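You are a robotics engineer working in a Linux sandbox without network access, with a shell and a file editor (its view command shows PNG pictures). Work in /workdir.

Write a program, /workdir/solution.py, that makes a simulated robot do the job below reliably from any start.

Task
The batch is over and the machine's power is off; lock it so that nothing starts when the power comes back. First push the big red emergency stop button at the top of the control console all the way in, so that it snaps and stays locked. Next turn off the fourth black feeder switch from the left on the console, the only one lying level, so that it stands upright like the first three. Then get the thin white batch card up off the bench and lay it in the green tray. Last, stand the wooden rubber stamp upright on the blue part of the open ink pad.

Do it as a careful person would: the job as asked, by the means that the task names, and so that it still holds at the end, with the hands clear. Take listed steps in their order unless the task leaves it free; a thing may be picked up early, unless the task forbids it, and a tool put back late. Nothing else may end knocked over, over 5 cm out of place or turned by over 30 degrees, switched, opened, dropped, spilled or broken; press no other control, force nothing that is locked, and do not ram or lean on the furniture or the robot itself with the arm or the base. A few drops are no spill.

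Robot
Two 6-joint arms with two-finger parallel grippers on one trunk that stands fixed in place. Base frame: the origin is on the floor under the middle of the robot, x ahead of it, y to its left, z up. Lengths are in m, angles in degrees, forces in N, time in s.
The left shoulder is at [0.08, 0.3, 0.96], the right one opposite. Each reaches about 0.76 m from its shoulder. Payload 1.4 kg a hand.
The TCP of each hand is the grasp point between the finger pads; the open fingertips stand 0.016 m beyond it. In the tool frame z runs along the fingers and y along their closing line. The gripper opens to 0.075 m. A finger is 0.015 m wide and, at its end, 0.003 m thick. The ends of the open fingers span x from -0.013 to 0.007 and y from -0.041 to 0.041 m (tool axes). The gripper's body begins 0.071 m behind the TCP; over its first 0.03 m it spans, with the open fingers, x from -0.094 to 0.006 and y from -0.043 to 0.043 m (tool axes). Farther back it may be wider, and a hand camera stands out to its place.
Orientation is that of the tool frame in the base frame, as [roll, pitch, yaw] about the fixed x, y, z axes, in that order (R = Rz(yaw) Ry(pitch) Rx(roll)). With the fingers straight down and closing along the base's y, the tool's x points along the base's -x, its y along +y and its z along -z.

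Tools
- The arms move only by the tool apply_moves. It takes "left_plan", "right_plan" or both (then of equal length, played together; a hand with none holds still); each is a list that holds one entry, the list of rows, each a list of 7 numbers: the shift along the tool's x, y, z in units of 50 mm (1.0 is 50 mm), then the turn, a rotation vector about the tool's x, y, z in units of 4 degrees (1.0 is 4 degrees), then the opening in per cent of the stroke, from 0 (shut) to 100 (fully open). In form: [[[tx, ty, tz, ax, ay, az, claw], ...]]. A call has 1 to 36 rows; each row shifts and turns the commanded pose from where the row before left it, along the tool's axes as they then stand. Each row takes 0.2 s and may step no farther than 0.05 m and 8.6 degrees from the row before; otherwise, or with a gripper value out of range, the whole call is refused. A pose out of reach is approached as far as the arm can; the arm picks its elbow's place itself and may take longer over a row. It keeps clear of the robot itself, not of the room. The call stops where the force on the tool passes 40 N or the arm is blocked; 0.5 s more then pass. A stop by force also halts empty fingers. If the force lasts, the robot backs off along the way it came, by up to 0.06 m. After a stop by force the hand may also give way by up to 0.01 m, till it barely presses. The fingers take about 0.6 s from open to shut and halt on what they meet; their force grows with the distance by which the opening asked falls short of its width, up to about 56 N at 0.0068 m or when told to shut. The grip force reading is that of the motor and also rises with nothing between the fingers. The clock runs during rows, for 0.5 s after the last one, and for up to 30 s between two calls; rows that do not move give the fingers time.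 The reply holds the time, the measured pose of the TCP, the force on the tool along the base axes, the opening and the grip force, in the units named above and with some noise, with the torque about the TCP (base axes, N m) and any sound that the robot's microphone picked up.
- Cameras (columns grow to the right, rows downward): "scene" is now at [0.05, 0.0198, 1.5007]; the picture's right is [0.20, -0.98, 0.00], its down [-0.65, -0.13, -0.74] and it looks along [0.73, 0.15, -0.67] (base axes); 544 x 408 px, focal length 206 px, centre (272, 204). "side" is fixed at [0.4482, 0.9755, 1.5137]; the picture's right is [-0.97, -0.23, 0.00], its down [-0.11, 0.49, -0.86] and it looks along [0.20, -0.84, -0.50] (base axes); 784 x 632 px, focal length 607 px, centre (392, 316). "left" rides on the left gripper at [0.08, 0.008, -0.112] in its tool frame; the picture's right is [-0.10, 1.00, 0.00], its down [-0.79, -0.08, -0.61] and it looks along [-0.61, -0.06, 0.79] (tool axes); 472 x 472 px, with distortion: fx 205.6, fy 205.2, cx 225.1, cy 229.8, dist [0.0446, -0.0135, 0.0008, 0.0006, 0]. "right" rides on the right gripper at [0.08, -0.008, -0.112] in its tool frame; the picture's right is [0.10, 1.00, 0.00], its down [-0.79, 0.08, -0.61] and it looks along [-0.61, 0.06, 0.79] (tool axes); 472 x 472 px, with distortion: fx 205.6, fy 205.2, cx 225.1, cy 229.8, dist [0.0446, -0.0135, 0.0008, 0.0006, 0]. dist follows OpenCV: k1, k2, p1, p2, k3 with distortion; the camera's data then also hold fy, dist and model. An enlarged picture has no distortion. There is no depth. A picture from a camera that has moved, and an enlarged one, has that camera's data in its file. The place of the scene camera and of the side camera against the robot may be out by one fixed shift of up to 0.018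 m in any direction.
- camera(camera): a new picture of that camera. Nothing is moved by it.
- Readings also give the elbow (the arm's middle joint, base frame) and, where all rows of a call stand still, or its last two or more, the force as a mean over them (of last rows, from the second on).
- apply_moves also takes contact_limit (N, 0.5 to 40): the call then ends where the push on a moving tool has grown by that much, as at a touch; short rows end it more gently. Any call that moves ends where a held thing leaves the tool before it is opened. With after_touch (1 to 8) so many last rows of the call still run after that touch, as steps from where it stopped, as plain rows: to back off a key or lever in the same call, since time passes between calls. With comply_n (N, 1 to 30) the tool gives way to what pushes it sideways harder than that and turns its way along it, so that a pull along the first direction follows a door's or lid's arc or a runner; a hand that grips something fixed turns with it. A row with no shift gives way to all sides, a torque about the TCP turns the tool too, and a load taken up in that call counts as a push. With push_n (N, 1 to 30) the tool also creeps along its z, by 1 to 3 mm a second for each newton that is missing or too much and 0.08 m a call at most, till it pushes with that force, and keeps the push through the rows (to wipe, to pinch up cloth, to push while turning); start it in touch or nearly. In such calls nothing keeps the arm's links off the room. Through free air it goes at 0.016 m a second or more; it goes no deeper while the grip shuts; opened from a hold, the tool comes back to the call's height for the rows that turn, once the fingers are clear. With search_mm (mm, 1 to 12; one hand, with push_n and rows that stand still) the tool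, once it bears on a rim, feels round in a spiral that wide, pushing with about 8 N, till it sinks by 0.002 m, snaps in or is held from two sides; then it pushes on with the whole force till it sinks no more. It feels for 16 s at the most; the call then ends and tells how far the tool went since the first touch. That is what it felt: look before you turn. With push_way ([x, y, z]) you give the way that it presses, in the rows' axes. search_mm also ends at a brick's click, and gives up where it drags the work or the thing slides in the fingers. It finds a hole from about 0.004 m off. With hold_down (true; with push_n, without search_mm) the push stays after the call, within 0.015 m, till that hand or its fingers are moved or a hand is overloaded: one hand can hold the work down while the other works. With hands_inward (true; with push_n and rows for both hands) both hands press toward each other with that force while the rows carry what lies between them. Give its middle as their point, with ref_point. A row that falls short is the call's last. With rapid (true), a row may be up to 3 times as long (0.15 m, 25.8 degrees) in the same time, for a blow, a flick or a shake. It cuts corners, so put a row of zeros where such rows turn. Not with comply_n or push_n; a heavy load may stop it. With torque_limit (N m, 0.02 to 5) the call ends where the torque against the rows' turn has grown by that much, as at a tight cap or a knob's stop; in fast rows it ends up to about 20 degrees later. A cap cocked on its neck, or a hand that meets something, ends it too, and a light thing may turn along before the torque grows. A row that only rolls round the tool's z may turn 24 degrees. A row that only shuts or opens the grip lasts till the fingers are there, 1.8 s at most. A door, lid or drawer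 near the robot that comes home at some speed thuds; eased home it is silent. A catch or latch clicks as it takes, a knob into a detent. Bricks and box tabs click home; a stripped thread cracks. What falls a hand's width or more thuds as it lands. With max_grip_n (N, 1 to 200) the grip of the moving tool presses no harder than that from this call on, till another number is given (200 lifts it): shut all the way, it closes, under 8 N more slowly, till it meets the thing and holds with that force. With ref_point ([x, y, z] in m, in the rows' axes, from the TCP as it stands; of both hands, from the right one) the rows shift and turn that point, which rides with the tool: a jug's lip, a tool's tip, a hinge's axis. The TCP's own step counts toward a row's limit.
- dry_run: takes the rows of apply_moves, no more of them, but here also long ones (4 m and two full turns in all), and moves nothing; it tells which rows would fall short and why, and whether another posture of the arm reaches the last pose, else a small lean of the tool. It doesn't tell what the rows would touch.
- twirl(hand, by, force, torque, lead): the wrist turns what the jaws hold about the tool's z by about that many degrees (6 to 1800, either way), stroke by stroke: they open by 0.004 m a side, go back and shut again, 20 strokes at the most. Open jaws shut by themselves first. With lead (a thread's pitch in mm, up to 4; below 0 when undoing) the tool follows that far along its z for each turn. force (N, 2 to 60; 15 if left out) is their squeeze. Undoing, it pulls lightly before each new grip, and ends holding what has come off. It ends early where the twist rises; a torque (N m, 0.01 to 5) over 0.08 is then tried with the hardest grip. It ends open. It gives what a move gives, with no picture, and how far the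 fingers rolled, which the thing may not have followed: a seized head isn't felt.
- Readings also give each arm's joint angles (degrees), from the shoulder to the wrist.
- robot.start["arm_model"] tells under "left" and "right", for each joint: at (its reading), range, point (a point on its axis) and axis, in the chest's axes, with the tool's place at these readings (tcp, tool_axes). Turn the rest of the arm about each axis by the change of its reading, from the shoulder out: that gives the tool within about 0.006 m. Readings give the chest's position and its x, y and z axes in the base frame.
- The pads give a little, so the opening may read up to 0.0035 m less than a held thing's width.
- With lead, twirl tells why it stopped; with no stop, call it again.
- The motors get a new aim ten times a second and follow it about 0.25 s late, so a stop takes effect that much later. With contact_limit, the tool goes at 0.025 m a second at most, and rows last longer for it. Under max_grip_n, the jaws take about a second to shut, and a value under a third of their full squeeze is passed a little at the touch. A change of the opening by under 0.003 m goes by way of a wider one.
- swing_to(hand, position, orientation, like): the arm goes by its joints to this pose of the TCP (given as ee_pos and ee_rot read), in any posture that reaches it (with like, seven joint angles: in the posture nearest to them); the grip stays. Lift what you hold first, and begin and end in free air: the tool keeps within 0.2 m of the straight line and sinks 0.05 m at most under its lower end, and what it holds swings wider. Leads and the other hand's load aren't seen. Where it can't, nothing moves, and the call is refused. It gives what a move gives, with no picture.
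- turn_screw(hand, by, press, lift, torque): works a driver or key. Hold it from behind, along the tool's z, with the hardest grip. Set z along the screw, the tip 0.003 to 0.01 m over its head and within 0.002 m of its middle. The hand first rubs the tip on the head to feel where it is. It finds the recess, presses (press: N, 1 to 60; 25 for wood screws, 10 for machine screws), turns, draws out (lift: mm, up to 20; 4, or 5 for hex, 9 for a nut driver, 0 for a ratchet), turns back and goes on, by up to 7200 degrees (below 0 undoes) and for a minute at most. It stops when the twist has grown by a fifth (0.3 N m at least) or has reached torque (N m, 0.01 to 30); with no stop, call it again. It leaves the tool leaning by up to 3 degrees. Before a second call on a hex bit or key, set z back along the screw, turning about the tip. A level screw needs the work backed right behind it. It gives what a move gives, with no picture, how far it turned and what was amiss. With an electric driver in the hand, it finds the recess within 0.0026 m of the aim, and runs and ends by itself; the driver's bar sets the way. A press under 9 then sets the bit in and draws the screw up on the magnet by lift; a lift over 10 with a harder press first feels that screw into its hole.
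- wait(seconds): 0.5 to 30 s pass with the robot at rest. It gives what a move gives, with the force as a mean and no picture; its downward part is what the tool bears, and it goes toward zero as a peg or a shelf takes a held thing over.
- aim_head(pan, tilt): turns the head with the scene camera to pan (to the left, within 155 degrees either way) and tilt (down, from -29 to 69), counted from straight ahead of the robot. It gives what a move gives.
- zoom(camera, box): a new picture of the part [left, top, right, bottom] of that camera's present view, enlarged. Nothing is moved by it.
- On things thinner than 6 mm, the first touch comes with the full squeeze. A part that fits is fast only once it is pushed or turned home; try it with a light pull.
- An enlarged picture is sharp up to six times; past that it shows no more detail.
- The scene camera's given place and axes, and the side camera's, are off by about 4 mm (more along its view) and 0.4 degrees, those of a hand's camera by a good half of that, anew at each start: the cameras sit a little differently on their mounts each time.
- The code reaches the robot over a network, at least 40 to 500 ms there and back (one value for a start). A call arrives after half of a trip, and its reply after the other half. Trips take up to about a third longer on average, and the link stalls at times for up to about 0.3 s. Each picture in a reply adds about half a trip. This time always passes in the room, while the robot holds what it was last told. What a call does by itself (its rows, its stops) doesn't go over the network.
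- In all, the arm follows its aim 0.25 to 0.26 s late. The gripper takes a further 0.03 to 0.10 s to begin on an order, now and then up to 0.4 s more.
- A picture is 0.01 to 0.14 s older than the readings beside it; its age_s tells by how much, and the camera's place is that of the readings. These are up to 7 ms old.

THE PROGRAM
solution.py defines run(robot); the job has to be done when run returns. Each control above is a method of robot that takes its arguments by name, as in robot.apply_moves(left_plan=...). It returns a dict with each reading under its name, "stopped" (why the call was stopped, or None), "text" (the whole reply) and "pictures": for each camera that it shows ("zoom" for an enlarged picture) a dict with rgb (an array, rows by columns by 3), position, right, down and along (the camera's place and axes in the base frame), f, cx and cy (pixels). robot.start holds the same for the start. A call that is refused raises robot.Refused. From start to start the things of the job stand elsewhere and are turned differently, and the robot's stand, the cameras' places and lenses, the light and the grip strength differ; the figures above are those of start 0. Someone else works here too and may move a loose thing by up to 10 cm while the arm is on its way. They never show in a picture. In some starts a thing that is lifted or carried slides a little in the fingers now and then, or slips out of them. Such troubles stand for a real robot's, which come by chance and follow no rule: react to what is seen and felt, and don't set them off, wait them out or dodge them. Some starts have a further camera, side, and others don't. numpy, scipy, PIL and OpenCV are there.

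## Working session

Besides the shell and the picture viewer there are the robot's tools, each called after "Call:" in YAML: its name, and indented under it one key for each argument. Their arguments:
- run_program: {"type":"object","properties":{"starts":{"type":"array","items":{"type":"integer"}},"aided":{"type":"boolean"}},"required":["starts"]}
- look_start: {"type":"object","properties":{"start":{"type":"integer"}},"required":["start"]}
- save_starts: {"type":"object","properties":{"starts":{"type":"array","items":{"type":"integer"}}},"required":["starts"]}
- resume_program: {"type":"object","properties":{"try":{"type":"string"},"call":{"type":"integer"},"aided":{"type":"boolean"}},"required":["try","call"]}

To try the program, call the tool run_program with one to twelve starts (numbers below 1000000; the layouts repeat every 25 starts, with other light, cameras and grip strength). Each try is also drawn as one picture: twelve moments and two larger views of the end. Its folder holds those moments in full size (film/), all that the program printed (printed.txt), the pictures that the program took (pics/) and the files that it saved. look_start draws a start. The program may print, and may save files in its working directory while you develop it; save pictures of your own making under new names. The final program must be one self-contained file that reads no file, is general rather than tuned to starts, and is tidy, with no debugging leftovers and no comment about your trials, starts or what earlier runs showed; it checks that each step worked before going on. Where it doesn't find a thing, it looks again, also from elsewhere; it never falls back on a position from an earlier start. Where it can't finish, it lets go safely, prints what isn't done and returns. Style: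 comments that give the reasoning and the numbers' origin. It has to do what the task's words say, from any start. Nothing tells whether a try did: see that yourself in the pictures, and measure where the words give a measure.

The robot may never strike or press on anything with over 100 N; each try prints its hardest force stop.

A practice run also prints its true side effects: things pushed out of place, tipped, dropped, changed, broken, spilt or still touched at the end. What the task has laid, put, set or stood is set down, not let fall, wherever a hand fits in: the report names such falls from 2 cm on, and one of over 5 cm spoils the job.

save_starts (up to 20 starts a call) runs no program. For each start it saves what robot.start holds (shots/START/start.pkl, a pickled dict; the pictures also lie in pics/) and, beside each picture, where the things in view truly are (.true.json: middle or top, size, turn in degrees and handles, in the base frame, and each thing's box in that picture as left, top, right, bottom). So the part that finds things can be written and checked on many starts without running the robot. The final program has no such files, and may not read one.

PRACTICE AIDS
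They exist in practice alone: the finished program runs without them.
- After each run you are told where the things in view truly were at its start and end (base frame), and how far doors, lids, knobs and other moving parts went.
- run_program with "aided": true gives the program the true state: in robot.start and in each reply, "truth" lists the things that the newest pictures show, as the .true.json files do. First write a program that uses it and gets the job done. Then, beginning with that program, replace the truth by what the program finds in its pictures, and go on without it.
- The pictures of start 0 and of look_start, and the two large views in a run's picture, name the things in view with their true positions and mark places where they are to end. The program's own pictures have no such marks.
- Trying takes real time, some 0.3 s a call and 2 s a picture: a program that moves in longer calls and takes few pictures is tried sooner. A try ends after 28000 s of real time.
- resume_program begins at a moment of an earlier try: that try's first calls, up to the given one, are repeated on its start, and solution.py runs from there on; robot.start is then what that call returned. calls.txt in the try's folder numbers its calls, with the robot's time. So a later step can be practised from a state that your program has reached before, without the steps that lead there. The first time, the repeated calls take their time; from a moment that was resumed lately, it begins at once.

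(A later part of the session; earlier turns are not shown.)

View /workdir/pics/m1.png

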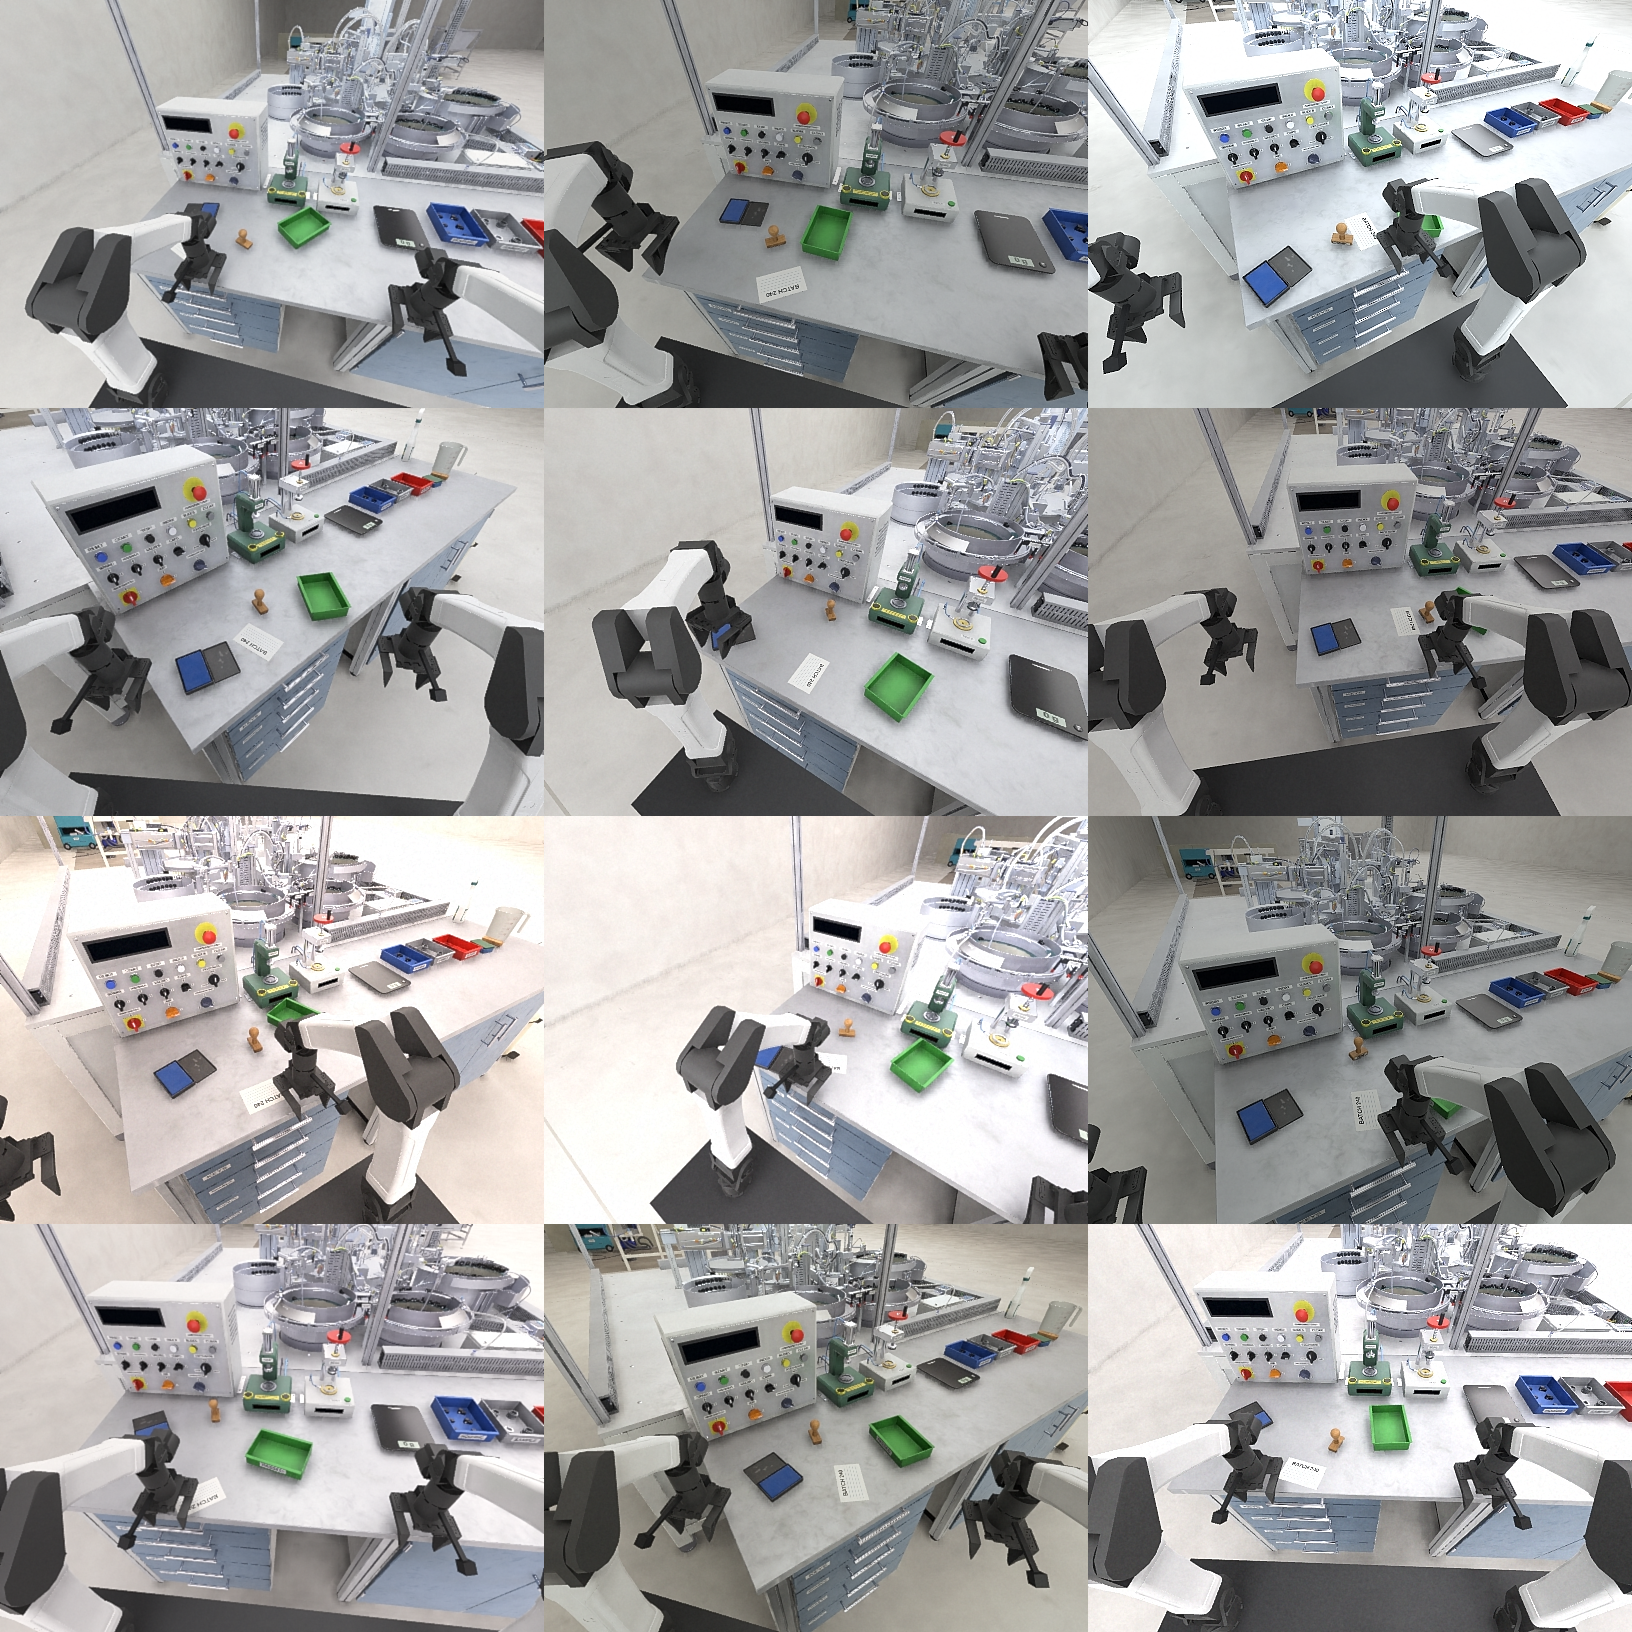

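View /workdir/shots/0/pics/000_side.png

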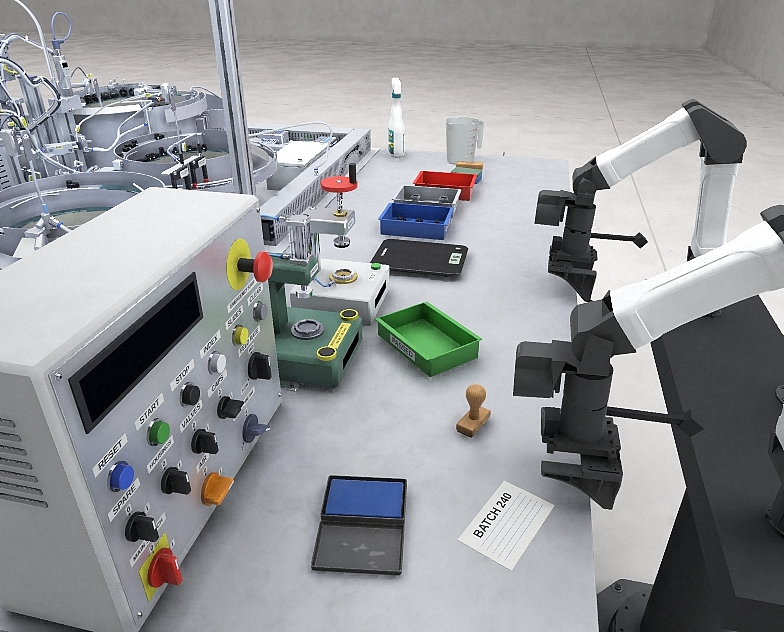

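```bash
mkdir -p /workdir/dev; cd /workdir; cat > solution.py <<'E'
import numpy as np, pickle
from scipy.spatial.transform import Rotation as Rot
def pose(r,h):
    return np.array(r[h+'_ee_pos']), Rot.from_euler('xyz',r[h+'_ee_rot'],degrees=True).as_matrix()
def rows(p0,R0,p1,R1,claw,step=0.03,turn=7):
    rv=Rot.from_matrix(R0.T@R1).as_rotvec(degrees=True)
    n=int(max(1,np.ceil(np.linalg.norm(p1-p0)/step),np.ceil(np.linalg.norm(rv)/turn)))
    out=[];R=R0
    for i in range(n):
        out.append([*(R.T@(p1-p0)/n/0.05),*(rv/n/4),claw]);R=R@Rot.from_rotvec(rv/n,degrees=True).as_matrix()
    return [[float(x) for x in r] for r in out]
def run(robot):
    r=robot.start
    log=[]
    def show(tag,r):
        print(tag,r['t'],r['left_ee_pos'],r['left_ee_rot'],r['left_wrist_force'],r['left_width'],r['stopped'],list(r.get('pictures',{})))
        log.append((tag,r))
    show('z',robot.zoom(camera='scene',box=[150,85,280,195]))
    show('z',robot.zoom(camera='side',box=[490,300,720,530]))
    p,R=pose(r,'left')
    r=robot.apply_moves(left_plan=[rows(p,R,p+[0,0,.2],R,100)]);show('up',r);print(r['text']);print(r.keys())
    for i in range(3):
        r=robot.apply_moves(left_plan=[[[0,0,0,0,0,0,100]]]);show('zero',r)
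    for i in range(4):
        r=robot.apply_moves(left_plan=[[[0,0,-0.04,0,0,0,100]]]);show('2mm up',r)
    for i in range(4):
        r=robot.apply_moves(left_plan=[[[0,0,0.04,0,0,0,100]]]);show('2mm down',r)
    for i in range(4):
        r=robot.apply_moves(left_plan=[[[0,0.04,0,0,0,0,100]]]);show('2mm y',r)
    p,R=pose(r,'left')
    R1=np.array([[0,0,-1],[0,1,0],[1,0,0.]]).T
    print(np.linalg.det(R1))
    r=robot.apply_moves(left_plan=[rows(p,R,np.array([0.55,0.38,1.08]),R1,0)]);show('fwd',r);print(r['text'])
    show('c',robot.camera(camera='left'))
    show('z',robot.zoom(camera='side',box=[300,200,700,500]))
    show('z',robot.zoom(camera='left',box=[100,100,372,372]))
    p,R=pose(r,'left')
    d=robot.dry_run(left_plan=[rows(p,R,np.array([0.95,0.38,1.08]),R1,0)]);print(d)
    r=robot.apply_moves(left_plan=[rows(p,R,np.array([0.68,0.40,1.05]),R1,30)]);show('fwd',r)
    show('c',robot.camera(camera='left'))
    r=robot.aim_head(pan=0,tilt=50);show('head',r);print(r['text'])
    show('c',robot.camera(camera='scene'))
    pickle.dump(log,open('log.pkl','wb'))
E
```

```text
(no output)
```

Call:
run_program:
  starts: [0]
  aided: true

```text
start 0: the program crashed; ended at 0 s after 1 calls; force stops 0; side effects: none; picture: runs/003_start0/film.png
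truly, at the start (base frame, m): emergency stop middle [0.788, 0.32, 1.175], slid to 0.0 (shut 0.0, open 0.008); end cap feeder switch middle [0.807, 0.417, 1.015], turned to 90.0 degrees (shut 0.0, open 90.0); index card middle [0.438, 0.402, 0.88], turned -113.0 degrees; passed tray middle [0.617, 0.009, 0.9], turned 137.0 degrees; rubber stamp middle [0.504, 0.218, 0.919], turned 67.0 degrees; ink pad top [0.628, 0.415, 0.894], turned 9.0 degrees; tools drawer middle [0.581, 0.32, 0.766], slid to 0.0 (shut 0.0, open 0.4); ink pad middle [0.622, 0.451, 0.888], turned 9.0 degrees; keys drawer middle [0.581, 0.32, 0.651], slid to 0.0 (shut 0.0, open 0.4); kitchen scale middle [0.7, -0.36, 0.889], turned -90.0 degrees
truly, at the end (base frame, m): emergency stop middle [0.788, 0.32, 1.175], slid to 0.0 (shut 0.0, open 0.008); end cap feeder switch middle [0.807, 0.417, 1.015], turned to 90.0 degrees (shut 0.0, open 90.0); index card middle [0.438, 0.402, 0.88], turned -113.0 degrees; passed tray middle [0.617, 0.009, 0.9], turned 137.0 degrees; rubber stamp middle [0.504, 0.218, 0.919], turned 67.0 degrees; ink pad top [0.628, 0.415, 0.894], turned 9.0 degrees; tools drawer middle [0.581, 0.32, 0.766], slid to 0.0 (shut 0.0, open 0.4); ink pad middle [0.622, 0.451, 0.888], turned 9.0 degrees; keys drawer middle [0.581, 0.32, 0.651], slid to 0.0 (shut 0.0, open 0.4); kitchen scale middle [0.7, -0.36, 0.889], turned -90.0 degrees
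truly, parts that move: emergency stop slides from 0 (shut) to 8 (open) mm: 0 at the start, 0 to 0 on the way, 0 at the end; end cap feeder switch turns from 0 (shut) to 90 (open) degrees: 90 at the start, 90 to 90 on the way, 90 at the end; tools drawer slides from 0 (shut) to 400 (open) mm: 0 at the start, 0 to 0 on the way, 0 at the end; keys drawer slides from 0 (shut) to 400 (open) mm: 0 at the start, 0 to 0 on the way, 0 at the end
Traceback (most recent call last):
  File "solution.py", line 18, in run
    show('z',robot.zoom(camera='scene',box=[150,85,280,195]))
    ~~~~^^^^^^^^^^^^^^^^^^^^^^^^^^^^^^^^^^^^^^^^^^^^^^^^^^^^^
  File "solution.py", line 16, in show
    print(tag,r['t'],r['left_ee_pos'],r['left_ee_rot'],r['left_wrist_force'],r['left_width'],r['stopped'],list(r.get('pictures',{})))
              ~^^^^^
KeyError: 't'
```

```bash
cd /workdir; python3 - <<'E'
s=open('solution.py').read()
s=s.replace("""        print(tag,r['t'],r['left_ee_pos'],r['left_ee_rot'],r['left_wrist_force'],r['left_width'],r['stopped'],list(r.get('pictures',{})))""","""        print(tag,*[r.get(k) for k in ['t','left_ee_pos','left_ee_rot','left_wrist_force','left_width','stopped']],list(r.get('pictures',{})), list(r) if 't' not in r else '')""")
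open('solution.py','w').write(s)
E
```

```text
(no output)
```

Call:
run_program:
  starts: [0]
  aided: true

```text
start 0: the program ran to its end; ended at 28 s after 27 calls; force stops 0; side effects: none; picture: runs/004_start0/film.png
truly, at the start (base frame, m): emergency stop middle [0.788, 0.32, 1.175], slid to 0.0 (shut 0.0, open 0.008); end cap feeder switch middle [0.807, 0.417, 1.015], turned to 90.0 degrees (shut 0.0, open 90.0); index card middle [0.438, 0.402, 0.88], turned -113.0 degrees; passed tray middle [0.617, 0.009, 0.9], turned 137.0 degrees; rubber stamp middle [0.504, 0.218, 0.919], turned 67.0 degrees; ink pad top [0.628, 0.415, 0.894], turned 9.0 degrees; tools drawer middle [0.581, 0.32, 0.766], slid to 0.0 (shut 0.0, open 0.4); ink pad middle [0.622, 0.451, 0.888], turned 9.0 degrees; keys drawer middle [0.581, 0.32, 0.651], slid to 0.0 (shut 0.0, open 0.4); kitchen scale middle [0.7, -0.36, 0.889], turned -90.0 degrees
truly, at the end (base frame, m): emergency stop middle [0.788, 0.32, 1.175], slid to 0.0 (shut 0.0, open 0.008); end cap feeder switch middle [0.807, 0.417, 1.015], turned to 90.0 degrees (shut 0.0, open 90.0); index card middle [0.438, 0.402, 0.88], turned -113.0 degrees; passed tray middle [0.617, 0.009, 0.9], turned 137.0 degrees; rubber stamp middle [0.504, 0.218, 0.919], turned 67.0 degrees; ink pad top [0.628, 0.415, 0.894], turned 9.0 degrees; index button middle [0.812, 0.417, 1.085], slid to -0.0 (shut 0.0, open 0.004); slides button middle [0.812, 0.351, 1.085], slid to -0.0 (shut 0.0, open 0.004); feed rate knob middle [0.808, 0.32, 1.015], turned to 0.0 degrees (shut -120.0, open 120.0); valve body feeder switch middle [0.807, 0.483, 1.015], turned to 0.0 degrees (shut 0.0, open 90.0); stop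 button middle [0.812, 0.483, 1.085], slid to -0.0 (shut 0.0, open 0.004); ink pad middle [0.622, 0.451, 0.888], turned 9.0 degrees; pressure regulator middle [0.808, 0.36, 0.932], turned to 120.0 degrees (shut -120.0, open 120.0); air shut-off valve middle [0.808, 0.48, 0.932], turned to 90.0 degrees (shut 0.0, open 90.0); clear button middle [0.812, 0.285, 1.085], slid to -0.0 (shut 0.0, open 0.004); main housing feeder switch middle [0.807, 0.549, 1.015], turned to 0.0 degrees (shut 0.0, open 90.0)
truly, parts that move: emergency stop slides from 0 (shut) to 8 (open) mm: 0 at the start, 0 to 0 on the way, 0 at the end; end cap feeder switch turns from 0 (shut) to 90 (open) degrees: 90 at the start, 90 to 90 on the way, 90 at the end; tools drawer slides from 0 (shut) to 400 (open) mm: 0 at the start, 0 to 0 on the way, 0 at the end; keys drawer slides from 0 (shut) to 400 (open) mm: 0 at the start, 0 to 0 on the way, 0 at the end; slides button slides from 0 (shut) to 4 (open) mm: -0 at the start, -0 to -0 on the way, -0 at the end; index button slides from 0 (shut) to 4 (open) mm: -0 at the start, -0 to -0 on the way, -0 at the end; feed rate knob turns from -120 (shut) to 120 (open) degrees: 0 at the start, 0 to 0 on the way, 0 at the end; clear button slides from 0 (shut) to 4 (open) mm: -0 at the start, -0 to -0 on the way, -0 at the end
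ut_open': [0.0, 0.004]}, {'name': 'feed rate knob', 'centre': [0.808, 0.32, 1.015], 'handles': [[0.8, 0.32, 1.015]], 'moves': 'turns', 'axis': [1.0, 0.0, 0.0], 'pivot': [0.818, 0.32, 1.015], 'now': 0.0, 'shut_open': [-120.0, 120.0]}, {'name': 'clear button', 'centre': [0.812, 0.285, 1.085], 'handles': [[0.807, 0.285, 1.085]], 'moves': 'slides', 'axis': [1.0, 0.0, 0.0], 'now': -0.0, 'shut_open': [0.0, 0.004]}, {'name': 'stop button', 'centre': [0.812, 0.483, 1.085], 'handles': [[0.807, 0.483, 1.085]], 'moves': 'slides', 'axis': [1.0, 0.0, 0.0], 'now': -0.0, 'shut_open': [0.0, 0.004]}, {'name': 'valve body feeder switch', 'centre': [0.807, 0.483, 1.015], 'handles': [[0.8, 0.483, 1.015]], 'moves': 'turns', 'axis': [1.0, 0.0, 0.0], 'pivot': [0.818, 0.483, 1.015], 'now': 0.0, 'shut_open': [0.0, 90.0]}, {'name': 'pressure regulator', 'centre': [0.808, 0.36, 0.932], 'handles': [[0.8, 0.36, 0.932]], 'moves': 'turns', 'axis': [1.0, 0.0, 0.0], 'pivot': [0.818, 0.36, 0.932], 'now': 120.0, 'shut_open': [-120.0, 120.0]}, {'name': 'air shut-off valve', 'centre': [0.808, 0.48, 0.932], 'handles': [[0.8, 0.48, 0.932]], 'moves': 'turns', 'axis': [1.0, 0.0, 0.0], 'pivot': [0.818, 0.48, 0.932], 'now': 90.0, 'shut_open': [0.0, 90.0]}, {'name': 'start button', 'centre': [0.812, 0.549, 1.085], 'handles': [[0.807, 0.549, 1.085]], 'moves': 'slides', 'axis': [1.0, 0.0, 0.0], 'now': -0.0, 'shut_open': [0.0, 0.004]}], 'pictures': {}}
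fwd 25.1 [0.6758, 0.3989, 1.0486] [-4.9, 89.5, -5.1] [-8.4, -0.6, -1.7] 0.0221 None [] 
c None None None None None None ['left'] ['stopped', 'text', 'taken', 'truth', 'pictures']
head 27.0 [0.6768, 0.3987, 1.0488] [-3.9, 89.4, -4.2] [-5.3, -0.6, -0.1] 0.0221 None [] 
t: 27.0
left_ee_pos: [0.6768, 0.3987, 1.0488]
left_ee_rot: [-3.9, 89.4, -4.2]
left_wrist_force: [-5.3, -0.6, -0.1]
left_torque: [0.03, -0.05, -0.06]
left_width: 0.0221
left_finger_force: 0.1
left_joint angles: [-12.5, 30.5, 0.0, 95.9, -37.1, 77.3, 0.2]
left_elbow: [0.2101, 0.3329, 1.1869]
right_ee_pos: [0.3067, -0.302, 0.8845]
right_ee_rot: [-179.7, 0.2, 180.0]
right_wrist_force: [-0.2, -0.6, -0.3]
right_torque: [0.01, 0.0, -0.03]
right_width: 0.075
right_finger_force: 0.0
right_joint angles: [-0.3, 8.0, 0.0, 118.3, 53.5, 90.3, -0.2]
right_elbow: [0.1171, -0.2999, 1.2211]
chest position: [-0.0001, 0.0, 0.9599]
chest axes: [[1.0, 0.0, 0.0], [0.0, 1.0, 0.0], [0.0, 0.0, 1.0]]
head pan, tilt: [0.1, 50.1]
c None None None None None None ['scene'] ['stopped', 'text', 'taken', 'truth', 'pictures']
```

```bash
cd /workdir; ls runs/004_start0 runs/004_start0/pics; cut -c1-330 runs/004_start0/printed.txt | grep -v '^right\|^chest\|^head pan\|^left_torque\|^left_elbow'; cat runs/004_start0/calls.txt | head -8 | cut -c1-200
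```

```text
runs/004_start0:
calls.txt
film
film.png
log.pkl
pics
printed.txt
solution.py

runs/004_start0/pics:
000_left.json
000_left.png
000_right.json
000_right.png
000_scene.json
000_scene.png
000_side.json
000_side.png
001_zoom.json
001_zoom.png
002_zoom.json
002_zoom.png
024_left.json
024_left.png
025_zoom.json
025_zoom.png
026_zoom.json
026_zoom.png
029_left.json
029_left.png
032_scene.json
032_scene.png
z None None None None None None ['zoom'] ['stopped', 'text', '3.71 times; it has an f, cx and cy of its own', 'truth', 'pictures']
z None None None None None None ['zoom'] ['stopped', 'text', '2.75 times; it has an f, cx and cy of its own', 'truth', 'pictures']
up 2.8 [0.308, 0.2998, 1.0356] [179.7, 1.1, 179.5] [-3.4, 0.4, -3.2] 0.075 None [] 
t: 2.8
left_ee_pos: [0.308, 0.2998, 1.0356]
left_ee_rot: [179.7, 1.1, 179.5]
left_wrist_force: [-3.4, 0.4, -3.2]
left_width: 0.075
left_finger_force: 0.1
left_joint angles: [0.3, 4.5, 0.0, 87.0, 87.4, 90.3, -0.2]
left hand out of reach, approached as far as the arm can: row 6 (row 6: joint 4 at its end (1 is at the shoulder); short by 0.02 m and 0.0 degrees)
left joints allow a turn about the tool's z of: [120.0, -120.0]
dict_keys(['stopped', 'text', 't', 'left_ee_pos', 'left_ee_rot', 'left_wrist_force', 'left_torque', 'left_width', 'left_finger_force', 'left_joint angles', 'left_elbow', 'left hand out of reach, approached as far as the arm can', 'right_ee_pos', 'right_ee_rot', 'right_wrist_force', 'right_torque', 'right_width', 'right_finger_fo
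zero 3.8 [0.3081, 0.2998, 1.0357] [179.7, 1.2, 179.5] [-3.7, -0.4, -3.2] 0.075 None [] 
zero 5.0 [0.3082, 0.2998, 1.0357] [179.7, 1.2, 179.5] [-4.1, -0.7, -2.2] 0.075 None [] 
zero 6.0 [0.3082, 0.2998, 1.0357] [179.7, 1.2, 179.5] [-3.7, -0.6, -2.3] 0.075 None [] 
2mm up 7.0 [0.3085, 0.2999, 1.0359] [179.7, 1.3, 179.5] [-0.9, 0.5, -2.7] 0.075 None [] 
2mm up 8.0 [0.3085, 0.2998, 1.0359] [179.7, 1.3, 179.5] [-2.4, -0.6, -1.0] 0.075 None [] 
2mm up 9.0 [0.3084, 0.3, 1.036] [179.7, 1.3, 179.5] [-0.8, 0.2, -2.0] 0.075 None [] 
2mm up 10.1 [0.3084, 0.3, 1.0361] [179.7, 1.3, 179.5] [-0.6, -0.7, -1.3] 0.075 None [] 
2mm down 11.1 [0.3084, 0.3, 1.0361] [179.7, 1.3, 179.5] [-1.4, -0.6, -2.7] 0.075 None [] 
2mm down 12.1 [0.3084, 0.3002, 1.0359] [179.7, 1.3, 179.5] [-0.2, -1.1, 0.1] 0.075 None [] 
2mm down 13.1 [0.3086, 0.3002, 1.0356] [179.7, 1.4, 179.5] [1.5, -0.1, 2.5] 0.075 None [] 
2mm down 14.1 [0.3074, 0.3002, 1.033] [179.7, 0.9, 179.5] [4.5, -0.2, 2.6] 0.075 None [] 
2mm y 15.1 [0.3076, 0.3016, 1.0333] [179.7, 0.9, 179.6] [1.9, -0.7, 1.5] 0.075 None [] 
2mm y 16.1 [0.3073, 0.3036, 1.0329] [179.7, 0.9, 179.6] [4.0, -0.7, 1.9] 0.075 None [] 
2mm y 17.1 [0.3072, 0.3056, 1.0328] [179.7, 0.9, 179.6] [2.3, -0.9, 0.9] 0.075 None [] 
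2mm y 18.2 [0.3071, 0.3075, 1.0331] [179.6, 0.9, 179.5] [2.8, -1.0, 1.4] 0.075 None [] 
1.0
fwd 21.6 [0.55, 0.3813, 1.0866] [34.4, 89.7, 34.7] [-2.3, -1.1, 1.6] 0.0 None [] 
t: 21.6
left_ee_pos: [0.55, 0.3813, 1.0866]
left_ee_rot: [34.4, 89.7, 34.7]
left_wrist_force: [-2.3, -1.1, 1.6]
left_width: 0.0
left_finger_force: 38.5
left_joint angles: [-13.9, 1.2, 0.0, 124.6, -36.1, 76.4, -0.1]
left joints allow a turn about the tool's z of: [110.0, -110.0]
c None None None None None None ['left'] ['stopped', 'text', 'taken', 'truth', 'pictures']
z None None None None None None ['zoom'] ['stopped', 'text', '1.96 times; it has an f, cx and cy of its own', 'truth', 'pictures']
z None None None None None None ['zoom'] ['stopped', 'text', '1.76 times; it has an f, cx and cy of its own', 'truth', 'pictures']
{'stopped': None, 'text': 'left hand would fall short: row 10, 11, 12, 13, 14 (row 10: the arm is stretched; short by 0.03 m and 0.0 degrees; no clear posture reaches the last pose from here)', 'left hand would fall short': 'row 10, 11, 12, 13, 14 (row 10: the arm is stretched; short by 0.03 m and 0.0 degrees; no clear posture r
fwd 25.1 [0.6758, 0.3989, 1.0486] [-4.9, 89.5, -5.1] [-8.4, -0.6, -1.7] 0.0221 None [] 
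c None None None None None None ['left'] ['stopped', 'text', 'taken', 'truth', 'pictures']
head 27.0 [0.6768, 0.3987, 1.0488] [-3.9, 89.4, -4.2] [-5.3, -0.6, -0.1] 0.0221 None [] 
t: 27.0
left_ee_pos: [0.6768, 0.3987, 1.0488]
left_ee_rot: [-3.9, 89.4, -4.2]
left_wrist_force: [-5.3, -0.6, -0.1]
left_width: 0.0221
left_finger_force: 0.1
left_joint angles: [-12.5, 30.5, 0.0, 95.9, -37.1, 77.3, 0.2]
c None None None None None None ['scene'] ['stopped', 'text', 'taken', 'truth', 'pictures']
1 0.2 s zoom
2 0.6 s zoom
3 2.8 s apply_moves
4 3.8 s apply_moves
5 5.0 s apply_moves
6 6.0 s apply_moves
7 7.0 s apply_moves
8 8.0 s apply_moves
```

```bash
cd /workdir; cat > dev/mont.py <<'E'
import sys
from PIL import Image, ImageDraw
def mont(files,out,cols=3,size=None):
    ims=[Image.open(f).convert('RGB') for f in files]
    if size: ims=[m.resize((size,int(m.height*size/m.width)),Image.LANCZOS) for m in ims]
    w=max(m.width for m in ims);h=max(m.height for m in ims)
    cols=min(cols,len(ims))
    W=Image.new('RGB',(w*cols,h*((len(ims)+cols-1)//cols)))
    for i,(m,f) in enumerate(zip(ims,files)):
        ImageDraw.Draw(m).text((3,3),f.replace('runs/','').replace('pics/','')[-40:],fill=(255,0,255))
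        W.paste(m,(i%cols*w,i//cols*h))
    W.save(out)
if __name__=='__main__':
    mont(sys.argv[3:],'/workdir/pics/m.png',int(sys.argv[1]),int(sys.argv[2]))
E
P=runs/004_start0/pics; python3 dev/mont.py 3 560 $P/001_zoom.png $P/002_zoom.png $P/024_left.png $P/025_zoom.png $P/026_zoom.png $P/029_left.png; cat $P/001_zoom.json $P/026_zoom.json; python3 -c "
from PIL import Image
import glob
for f in sorted(glob.glob('$P/*zoom.png')): print(Image.open(f).size)"
```

```text
{"position": [0.05, 0.0198, 1.5007], "right": [0.2014, -0.9795, 0.0], "down": [-0.6542, -0.1345, -0.7443], "along": [0.729, 0.1499, -0.6679], "f": 765.7, "cx": 483.4, "cy": 441.4, "age_s": 0.03}{"position": [0.4371, 0.3893, 1.0058], "right": [-0.0055, 0.995, 0.1], "down": [-0.6156, -0.0821, 0.7838], "along": [0.788, -0.0572, 0.613], "f": 362.0, "cx": 217.8, "cy": 225.8, "age_s": 0.021}(544, 408)
(784, 632)
(784, 632)
(472, 472)
```

View /workdir/pics/m.png

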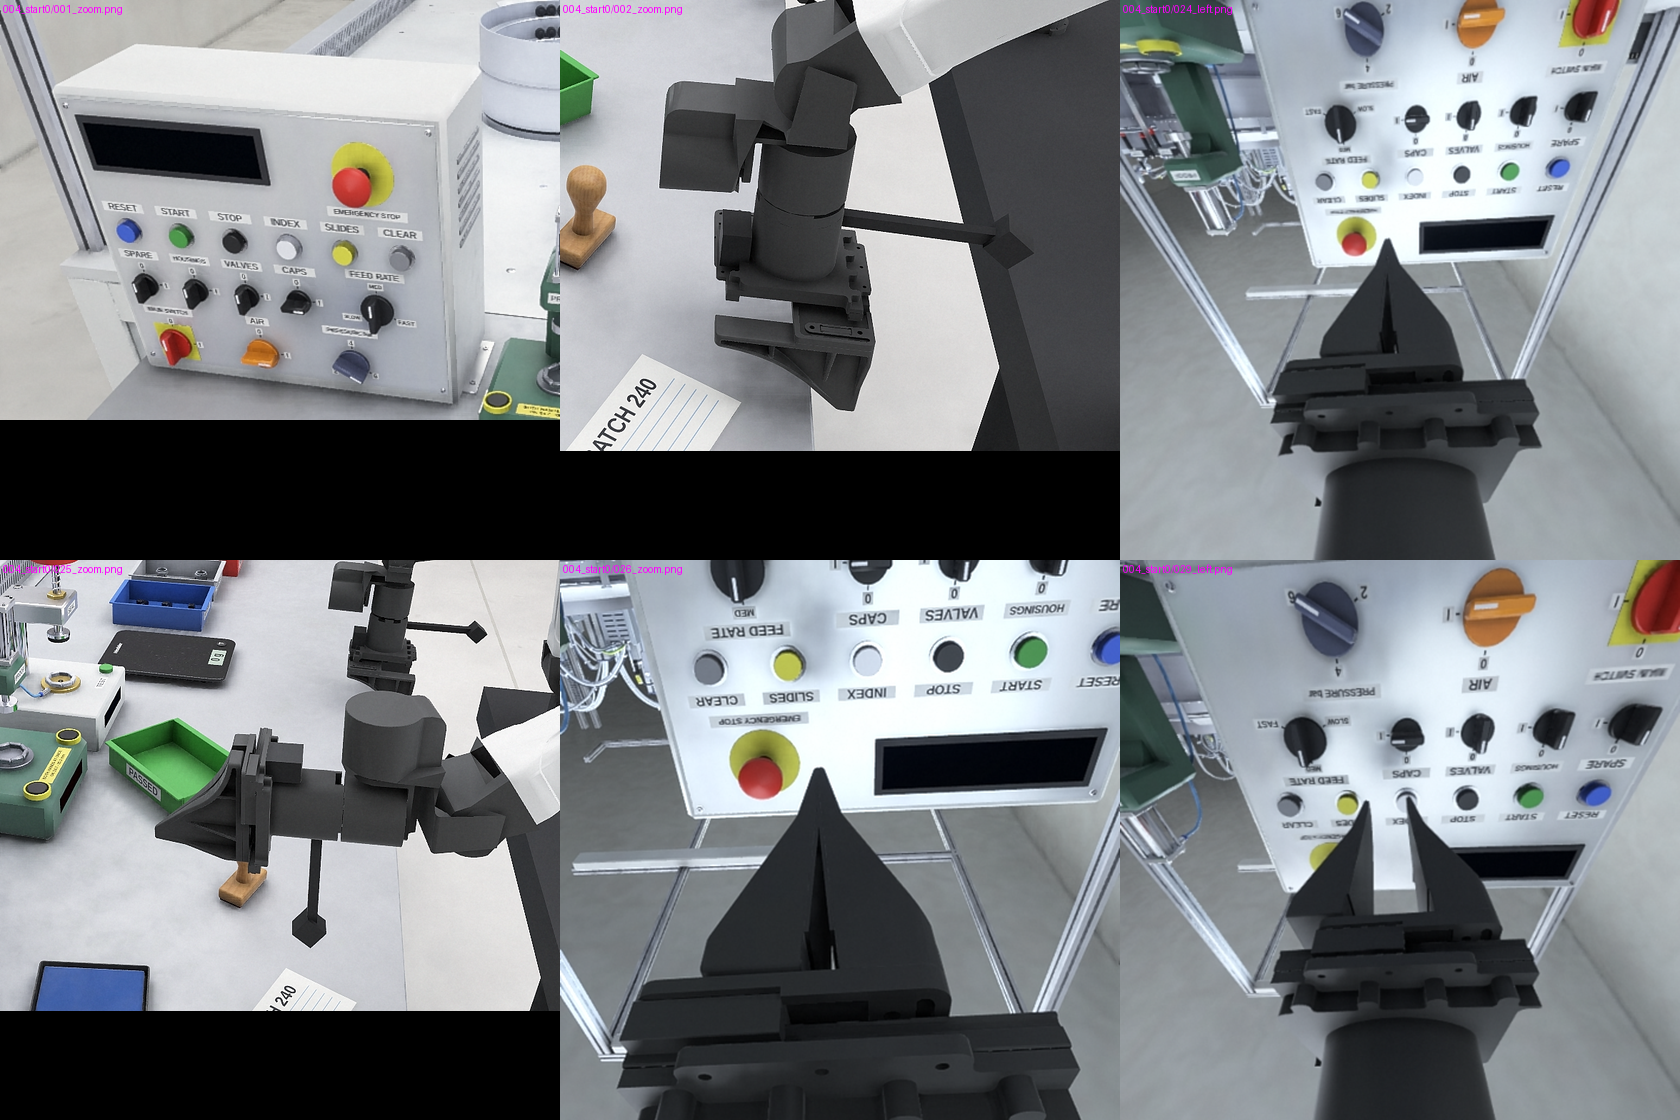

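```bash
cd /workdir; cat > dev/k0.py <<'E'
import pickle,numpy as np
from scipy.spatial.transform import Rotation as Rot
np.set_printoptions(precision=4,suppress=True,linewidth=150)
for s in (0,1,15):
  d=pickle.load(open(f'shots/{s}/start.pkl','rb'))
  for h in ('left','right'):
    m=d['arm_model'][h]
    P=np.array(m['point']);A=np.array(m['axis']);at=np.array(m['at'])
    ref=np.array([0,0,0,0,0,90,0.])
    tcp=np.array(m['tcp']);R=np.array(m['tool_axes']).T
    for j in range(7):
        if j==2: continue
        Q=Rot.from_rotvec(A[j]/np.linalg.norm(A[j])*np.radians(ref[j]-at[j])).as_matrix()
        for k in range(j+1,7):
            P[k]=P[j]+Q@(P[k]-P[j]);A[k]=Q@A[k]
        tcp=P[j]+Q@(tcp-P[j]);R=Q@R
    print(s,h,m['range'][0]);print(np.c_[P,A][[0,1,3,4,5,6]] if s==0 else P[6]);print(tcp,R.ravel())
E
python3 dev/k0.py
python3 - <<'E'
import json,glob
T={}
for f in glob.glob('/workdir/shots/15/pics/*.true.json'):
    for t in json.load(open(f))['things']: T[t['name']]=t
import numpy as np
e=np.array(T['emergency stop']['centre']);n=np.array([1,1,0])/2**.5;l=np.array([-1,1,0])/2**.5
for k,t in T.items():
    if 'moves' in t: d=np.array(t['centre'])-e;print(k,round(d@n,3),round(d@l,3),round(d[2],3))
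E
```

```text
0 left [-148.0, 173.0]
[[ 0.06    0.3    -0.0409  0.      0.     -1.    ]
 [ 0.08    0.3     0.      0.      1.      0.    ]
 [ 0.08    0.3     0.264   0.      1.     -0.    ]
 [ 0.02    0.3     0.5089  0.      1.      0.    ]
 [-0.0195  0.3     0.583  -1.      0.      0.0002]
 [ 0.02    0.3     0.6182 -0.0003  0.0001 -1.    ]]
[0.064  0.3    0.7492] [ 1.      0.      0.0003 -0.0001  1.     -0.0001 -0.0002 -0.      1.    ]
0 right [-148.0, 173.0]
[[ 0.06   -0.3    -0.0409  0.      0.      1.    ]
 [ 0.08   -0.3     0.      0.      1.      0.    ]
 [ 0.0801 -0.3     0.264   0.      1.      0.    ]
 [ 0.02   -0.2999  0.5089  0.      1.      0.    ]
 [-0.0195 -0.2999  0.583   1.     -0.     -0.0001]
 [ 0.02   -0.3     0.6182  0.      0.0001  1.    ]]
[ 0.0641 -0.3     0.7493] [ 1.     -0.      0.      0.0001  1.      0.0001 -0.     -0.0001  1.    ]
1 left [-148.0, 173.0]
[0.0201 0.3    0.6183]
[0.064  0.3    0.7493] [ 1.     -0.0003  0.      0.0003  1.      0.0001  0.0001 -0.0001  1.    ]
1 right [-148.0, 173.0]
[ 0.0199 -0.3     0.6182]
[ 0.0639 -0.3     0.7492] [ 1.     -0.0001 -0.0001  0.0001  1.     -0.0001  0.0002  0.0001  1.    ]
15 left [-148.0, 173.0]
[0.02   0.3    0.6183]
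[0.064  0.3    0.7493] [ 1.      0.      0.0001  0.      1.      0.     -0.0001 -0.      1.    ]
15 right [-148.0, 173.0]
[ 0.0201 -0.3     0.6183]
[ 0.0641 -0.3     0.7493] [ 1.      0.0001  0.0001 -0.0001  1.      0.     -0.0001 -0.      1.    ]
emergency stop 0.0 0.0 0.0
end cap feeder switch 0.019 0.097 -0.16
main switch 0.019 0.281 -0.243
spare housing feeder switch 0.019 0.295 -0.16
main housing feeder switch 0.019 0.23 -0.16
reset button 0.024 0.296 -0.09
air shut-off valve 0.021 0.161 -0.243
start button 0.024 0.229 -0.09
valve body feeder switch 0.019 0.163 -0.16
stop button 0.023 0.163 -0.09
pressure regulator 0.021 0.04 -0.243
```

```bash
cd /workdir; cat > dev/kin.py <<'E'
import numpy as np
from scipy.spatial.transform import Rotation

UP = np.array([0.0, 0.0, 1.0])


def rx(deg):
    c, s = np.cos(np.radians(deg)), np.sin(np.radians(deg))
    return np.array([[1, 0, 0], [0, c, -s], [0, s, c]])


def ry(deg):
    c, s = np.cos(np.radians(deg)), np.sin(np.radians(deg))
    return np.array([[c, 0, s], [0, 1, 0], [-s, 0, c]])


def rz(deg):
    c, s = np.cos(np.radians(deg)), np.sin(np.radians(deg))
    return np.array([[c, -s, 0], [s, c, 0], [0, 0, 1]])


def wrap(deg, period=360.0):
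    return (deg + period / 2) % period - period / 2

SHOULDER_OUT, UPPER_ARM, FOREARM, WRIST_LINK = 0.02, 0.264, np.array([-0.06, 0.0, 0.245]), 0.074
HAND = np.array([0.044, 0.0, 0.1662])
LOW = np.array([-148, -88, 2, -88, 2, -118.0])
HIGH = np.array([173, 118, 175, 88, 178, 118.0])

def fk(h,q):
    s=-1 if h=='left' else 1
    base=np.array([0.06,-0.3*s,0.96])
    Z=rz(s*q[0])
    sh=base+Z@[SHOULDER_OUT,0,0]
    el=sh+Z@ry(q[1])@[0,0,UPPER_ARM]
    w5=el+Z@ry(q[1]+q[2])@FOREARM
    A=Z@ry(q[1]+q[2]+q[3])
    w6=w5+A@[0,0,WRIST_LINK]
    R=A@rx(s*(q[4]-90))@rz(s*q[5])
    return w6+R@HAND,R,(sh,el,w5,w6)

def ik(h,p,R):
    s=-1 if h=='left' else 1
    w=p-R@HAND-np.array([0.06,-0.3*s,0.96])
    az=np.degrees(np.arctan2(w[1],w[0]))
    L=rz(-az)@R
    pitch=np.degrees(np.arctan2(L[0,2],L[2,2]))%360
    if pitch>300: pitch-=360
    side=-np.degrees(np.arcsin(np.clip(L[1,2],-1,1)))
    M=rx(-side)@ry(-pitch)@L
    roll=np.degrees(np.arctan2(M[1,0],M[0,0]))
    r=np.hypot(w[0],w[1])-SHOULDER_OUT-WRIST_LINK*np.sin(np.radians(pitch))
    z=w[2]-WRIST_LINK*np.cos(np.radians(pitch))
    f=np.linalg.norm(FOREARM)
    c=(r*r+z*z-UPPER_ARM**2-f*f)/(2*UPPER_ARM*f)
    if abs(c)>=1: return None
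    bend=np.arccos(c)
    q2=np.degrees(np.arctan2(r,z)-np.arctan2(f*np.sin(bend),UPPER_ARM+f*c))
    q4=np.degrees(bend-np.arctan2(FOREARM[0],FOREARM[2]))
    return np.array([s*az,q2,q4,pitch-q2-q4,90+s*side,s*roll])

def margin(q):
    return -99 if q is None else min((q-LOW).min(),(HIGH-q).min())
E
cat > dev/k1.py <<'E'
import sys;sys.path.insert(0,'/workdir/dev')
from kin import *
np.set_printoptions(precision=0,suppress=True,linewidth=170)
q=np.array([-12.5, 30.5, 95.9, -37.1, 77.3, 0.2]);p,R,_=fk('left',q);print(p*1000,ik('left',p,R))
# pinch feasibility, left arm
for x in (0.28,0.335):
  for phi in (0,10,20):
    print('x',x,'phi',phi)
    for y in np.arange(-0.4,0.71,0.1):
        out=[]
        for th in (-30,-15,0,15,30):
            c=''
            for sg in (1,-1):
                R=rz(th)@ry(90+phi)@rz(90*sg)
                m=margin(ik('left',np.array([x,y,0.88]),R))
                c+=('%3d'%m if m>2 else '  .')
            out.append(c)
        print('  y %.1f'%y,' |'.join(out))
E
python3 dev/k1.py
```

```text
[ 677.  399. 1049.] [-12.  30.  96. -37.  77.   0.]
x 0.28 phi 0
  y -0.4   . 28 |  .  . |  .  . |  .  . |  .  .
  y -0.3  28 23 | 17 20 |  .  3 |  .  . |  .  .
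  y -0.2  16  4 | 18  9 |  3  4 |  .  . |  .  .
  y -0.1   .  . |  6  . |  4  . |  .  . |  .  .
  y -0.0   .  . |  .  . |  .  . |  .  . |  .  .
  y 0.1   .  . |  .  . |  .  . |  .  . |  .  .
  y 0.2   .  . |  .  . |  .  . |  .  . |  .  7
  y 0.3   .  . |  .  . |  .  . |  .  . |  .  .
  y 0.4   7  . |  .  . |  .  . |  .  . |  .  .
  y 0.5   .  . |  .  . |  .  . |  .  . |  .  .
  y 0.6   .  . |  .  . |  .  . |  .  . |  .  .
  y 0.7   .  . |  .  . |  .  4 |  .  6 |  .  .
x 0.28 phi 10
  y -0.4   . 16 |  .  . |  .  . |  .  . |  .  .
  y -0.3  34 17 |  .  5 |  .  . |  .  . |  .  .
  y -0.2  36 18 | 20  7 |  9  . |  .  . |  .  .
  y -0.1  22  8 | 22  9 | 10  . |  .  . |  .  .
  y -0.0   4  . | 23  . | 11  . |  8  . |  .  .
  y 0.1   .  . |  .  . | 14  . |  8  . |  6  .
  y 0.2   .  . |  .  . |  .  . |  9  . |  9  .
  y 0.3   .  . |  .  . |  .  . |  .  . |  .  .
  y 0.4   .  9 |  .  9 |  .  . |  .  . |  .  .
  y 0.5   .  6 |  .  8 |  . 14 |  .  . |  .  .
  y 0.6   .  . |  .  8 |  . 11 |  . 23 |  .  4
  y 0.7   .  . |  .  . |  . 10 |  9 22 |  8 22
x 0.28 phi 20
  y -0.4   .  6 |  .  . |  .  . |  .  . |  .  .
  y -0.3  38  7 |  .  . |  .  . |  .  . |  .  .
  y -0.2  40  9 | 27  . | 19  . |  .  . |  .  .
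  y -0.1  41 12 | 28  . | 19  . |  9  . |  .  .
  y -0.0  22  9 | 30  2 | 20  . | 18  . |  .  .
  y 0.1   .  . | 10  . | 22  . | 18  . | 20  .
  y 0.2   .  . |  .  . |  .  . | 16  . | 18  .
  y 0.3   .  5 |  .  . |  .  . |  .  . |  5  .
  y 0.4   . 18 |  . 16 |  .  . |  .  . |  .  .
  y 0.5   . 20 |  . 18 |  . 22 |  . 10 |  .  .
  y 0.6   .  . |  . 18 |  . 20 |  2 30 |  9 22
  y 0.7   .  . |  .  9 |  . 19 |  . 28 | 12 41
x 0.335 phi 0
  y -0.4   . 26 |  .  . |  .  . |  .  . |  .  .
  y -0.3  28 25 |  . 26 |  .  9 |  .  . |  .  .
  y -0.2  18  7 | 24 11 |  9 11 |  .  . |  .  .
  y -0.1   .  . |  8  . | 11  . |  .  . |  .  .
  y -0.0   .  . |  .  . |  .  . |  .  . |  .  .
  y 0.1   .  . |  .  . |  .  . |  .  . |  .  .
  y 0.2   .  . |  .  . |  .  . |  .  . |  .  .
  y 0.3   .  . |  .  . |  .  . |  .  . |  .  .
  y 0.4   .  . |  .  . |  .  . |  .  . |  .  .
  y 0.5   .  . |  .  . |  .  . |  .  . |  .  .
  y 0.6   .  . |  .  . |  .  . |  .  . |  .  .
  y 0.7   .  . |  .  . |  . 11 |  .  8 |  .  .
x 0.335 phi 10
  y -0.4   . 18 |  .  . |  .  . |  .  . |  .  .
  y -0.3  39 19 |  . 10 |  .  . |  .  . |  .  .
  y -0.2  38 20 | 26 12 | 13  . |  .  . |  .  .
  y -0.1  22 10 | 29 15 | 15  . |  8  . |  .  .
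  y -0.0   4  . | 18  . | 18  6 |  8  . |  .  .
  y 0.1   .  . |  .  . | 17  . | 11  . |  8  .
  y 0.2   .  . |  .  . |  .  . | 12  . |  9  .
  y 0.3   .  5 |  .  . |  .  . |  .  . |  5  .
  y 0.4   .  9 |  . 12 |  .  . |  .  . |  .  .
  y 0.5   .  8 |  . 11 |  . 17 |  .  . |  .  .
  y 0.6   .  . |  .  8 |  6 18 |  . 18 |  .  4
  y 0.7   .  . |  .  8 |  . 15 | 15 29 | 10 22
x 0.335 phi 20
  y -0.4   .  . |  .  . |  .  . |  .  . |  .  .
  y -0.3  43 11 |  .  . |  .  . |  .  . |  .  .
  y -0.2  45 13 | 31  . | 21  . |  .  . |  .  .
  y -0.1  44 16 | 34  4 | 22  . | 18  . |  .  .
  y -0.0  26 16 | 36 10 | 25  . | 18  . | 11  .
  y 0.1   5  . | 14  . | 25  3 | 20  . | 18  .
  y 0.2   .  . |  .  . |  4  . | 16  . | 19  .
  y 0.3   .  9 |  .  . |  .  . |  .  . |  9  .
  y 0.4   . 19 |  . 16 |  .  4 |  .  . |  .  .
  y 0.5   . 18 |  . 20 |  3 25 |  . 14 |  .  5
  y 0.6   . 11 |  . 18 |  . 25 | 10 36 | 16 26
  y 0.7   .  . |  . 18 |  . 22 |  4 34 | 16 44
```

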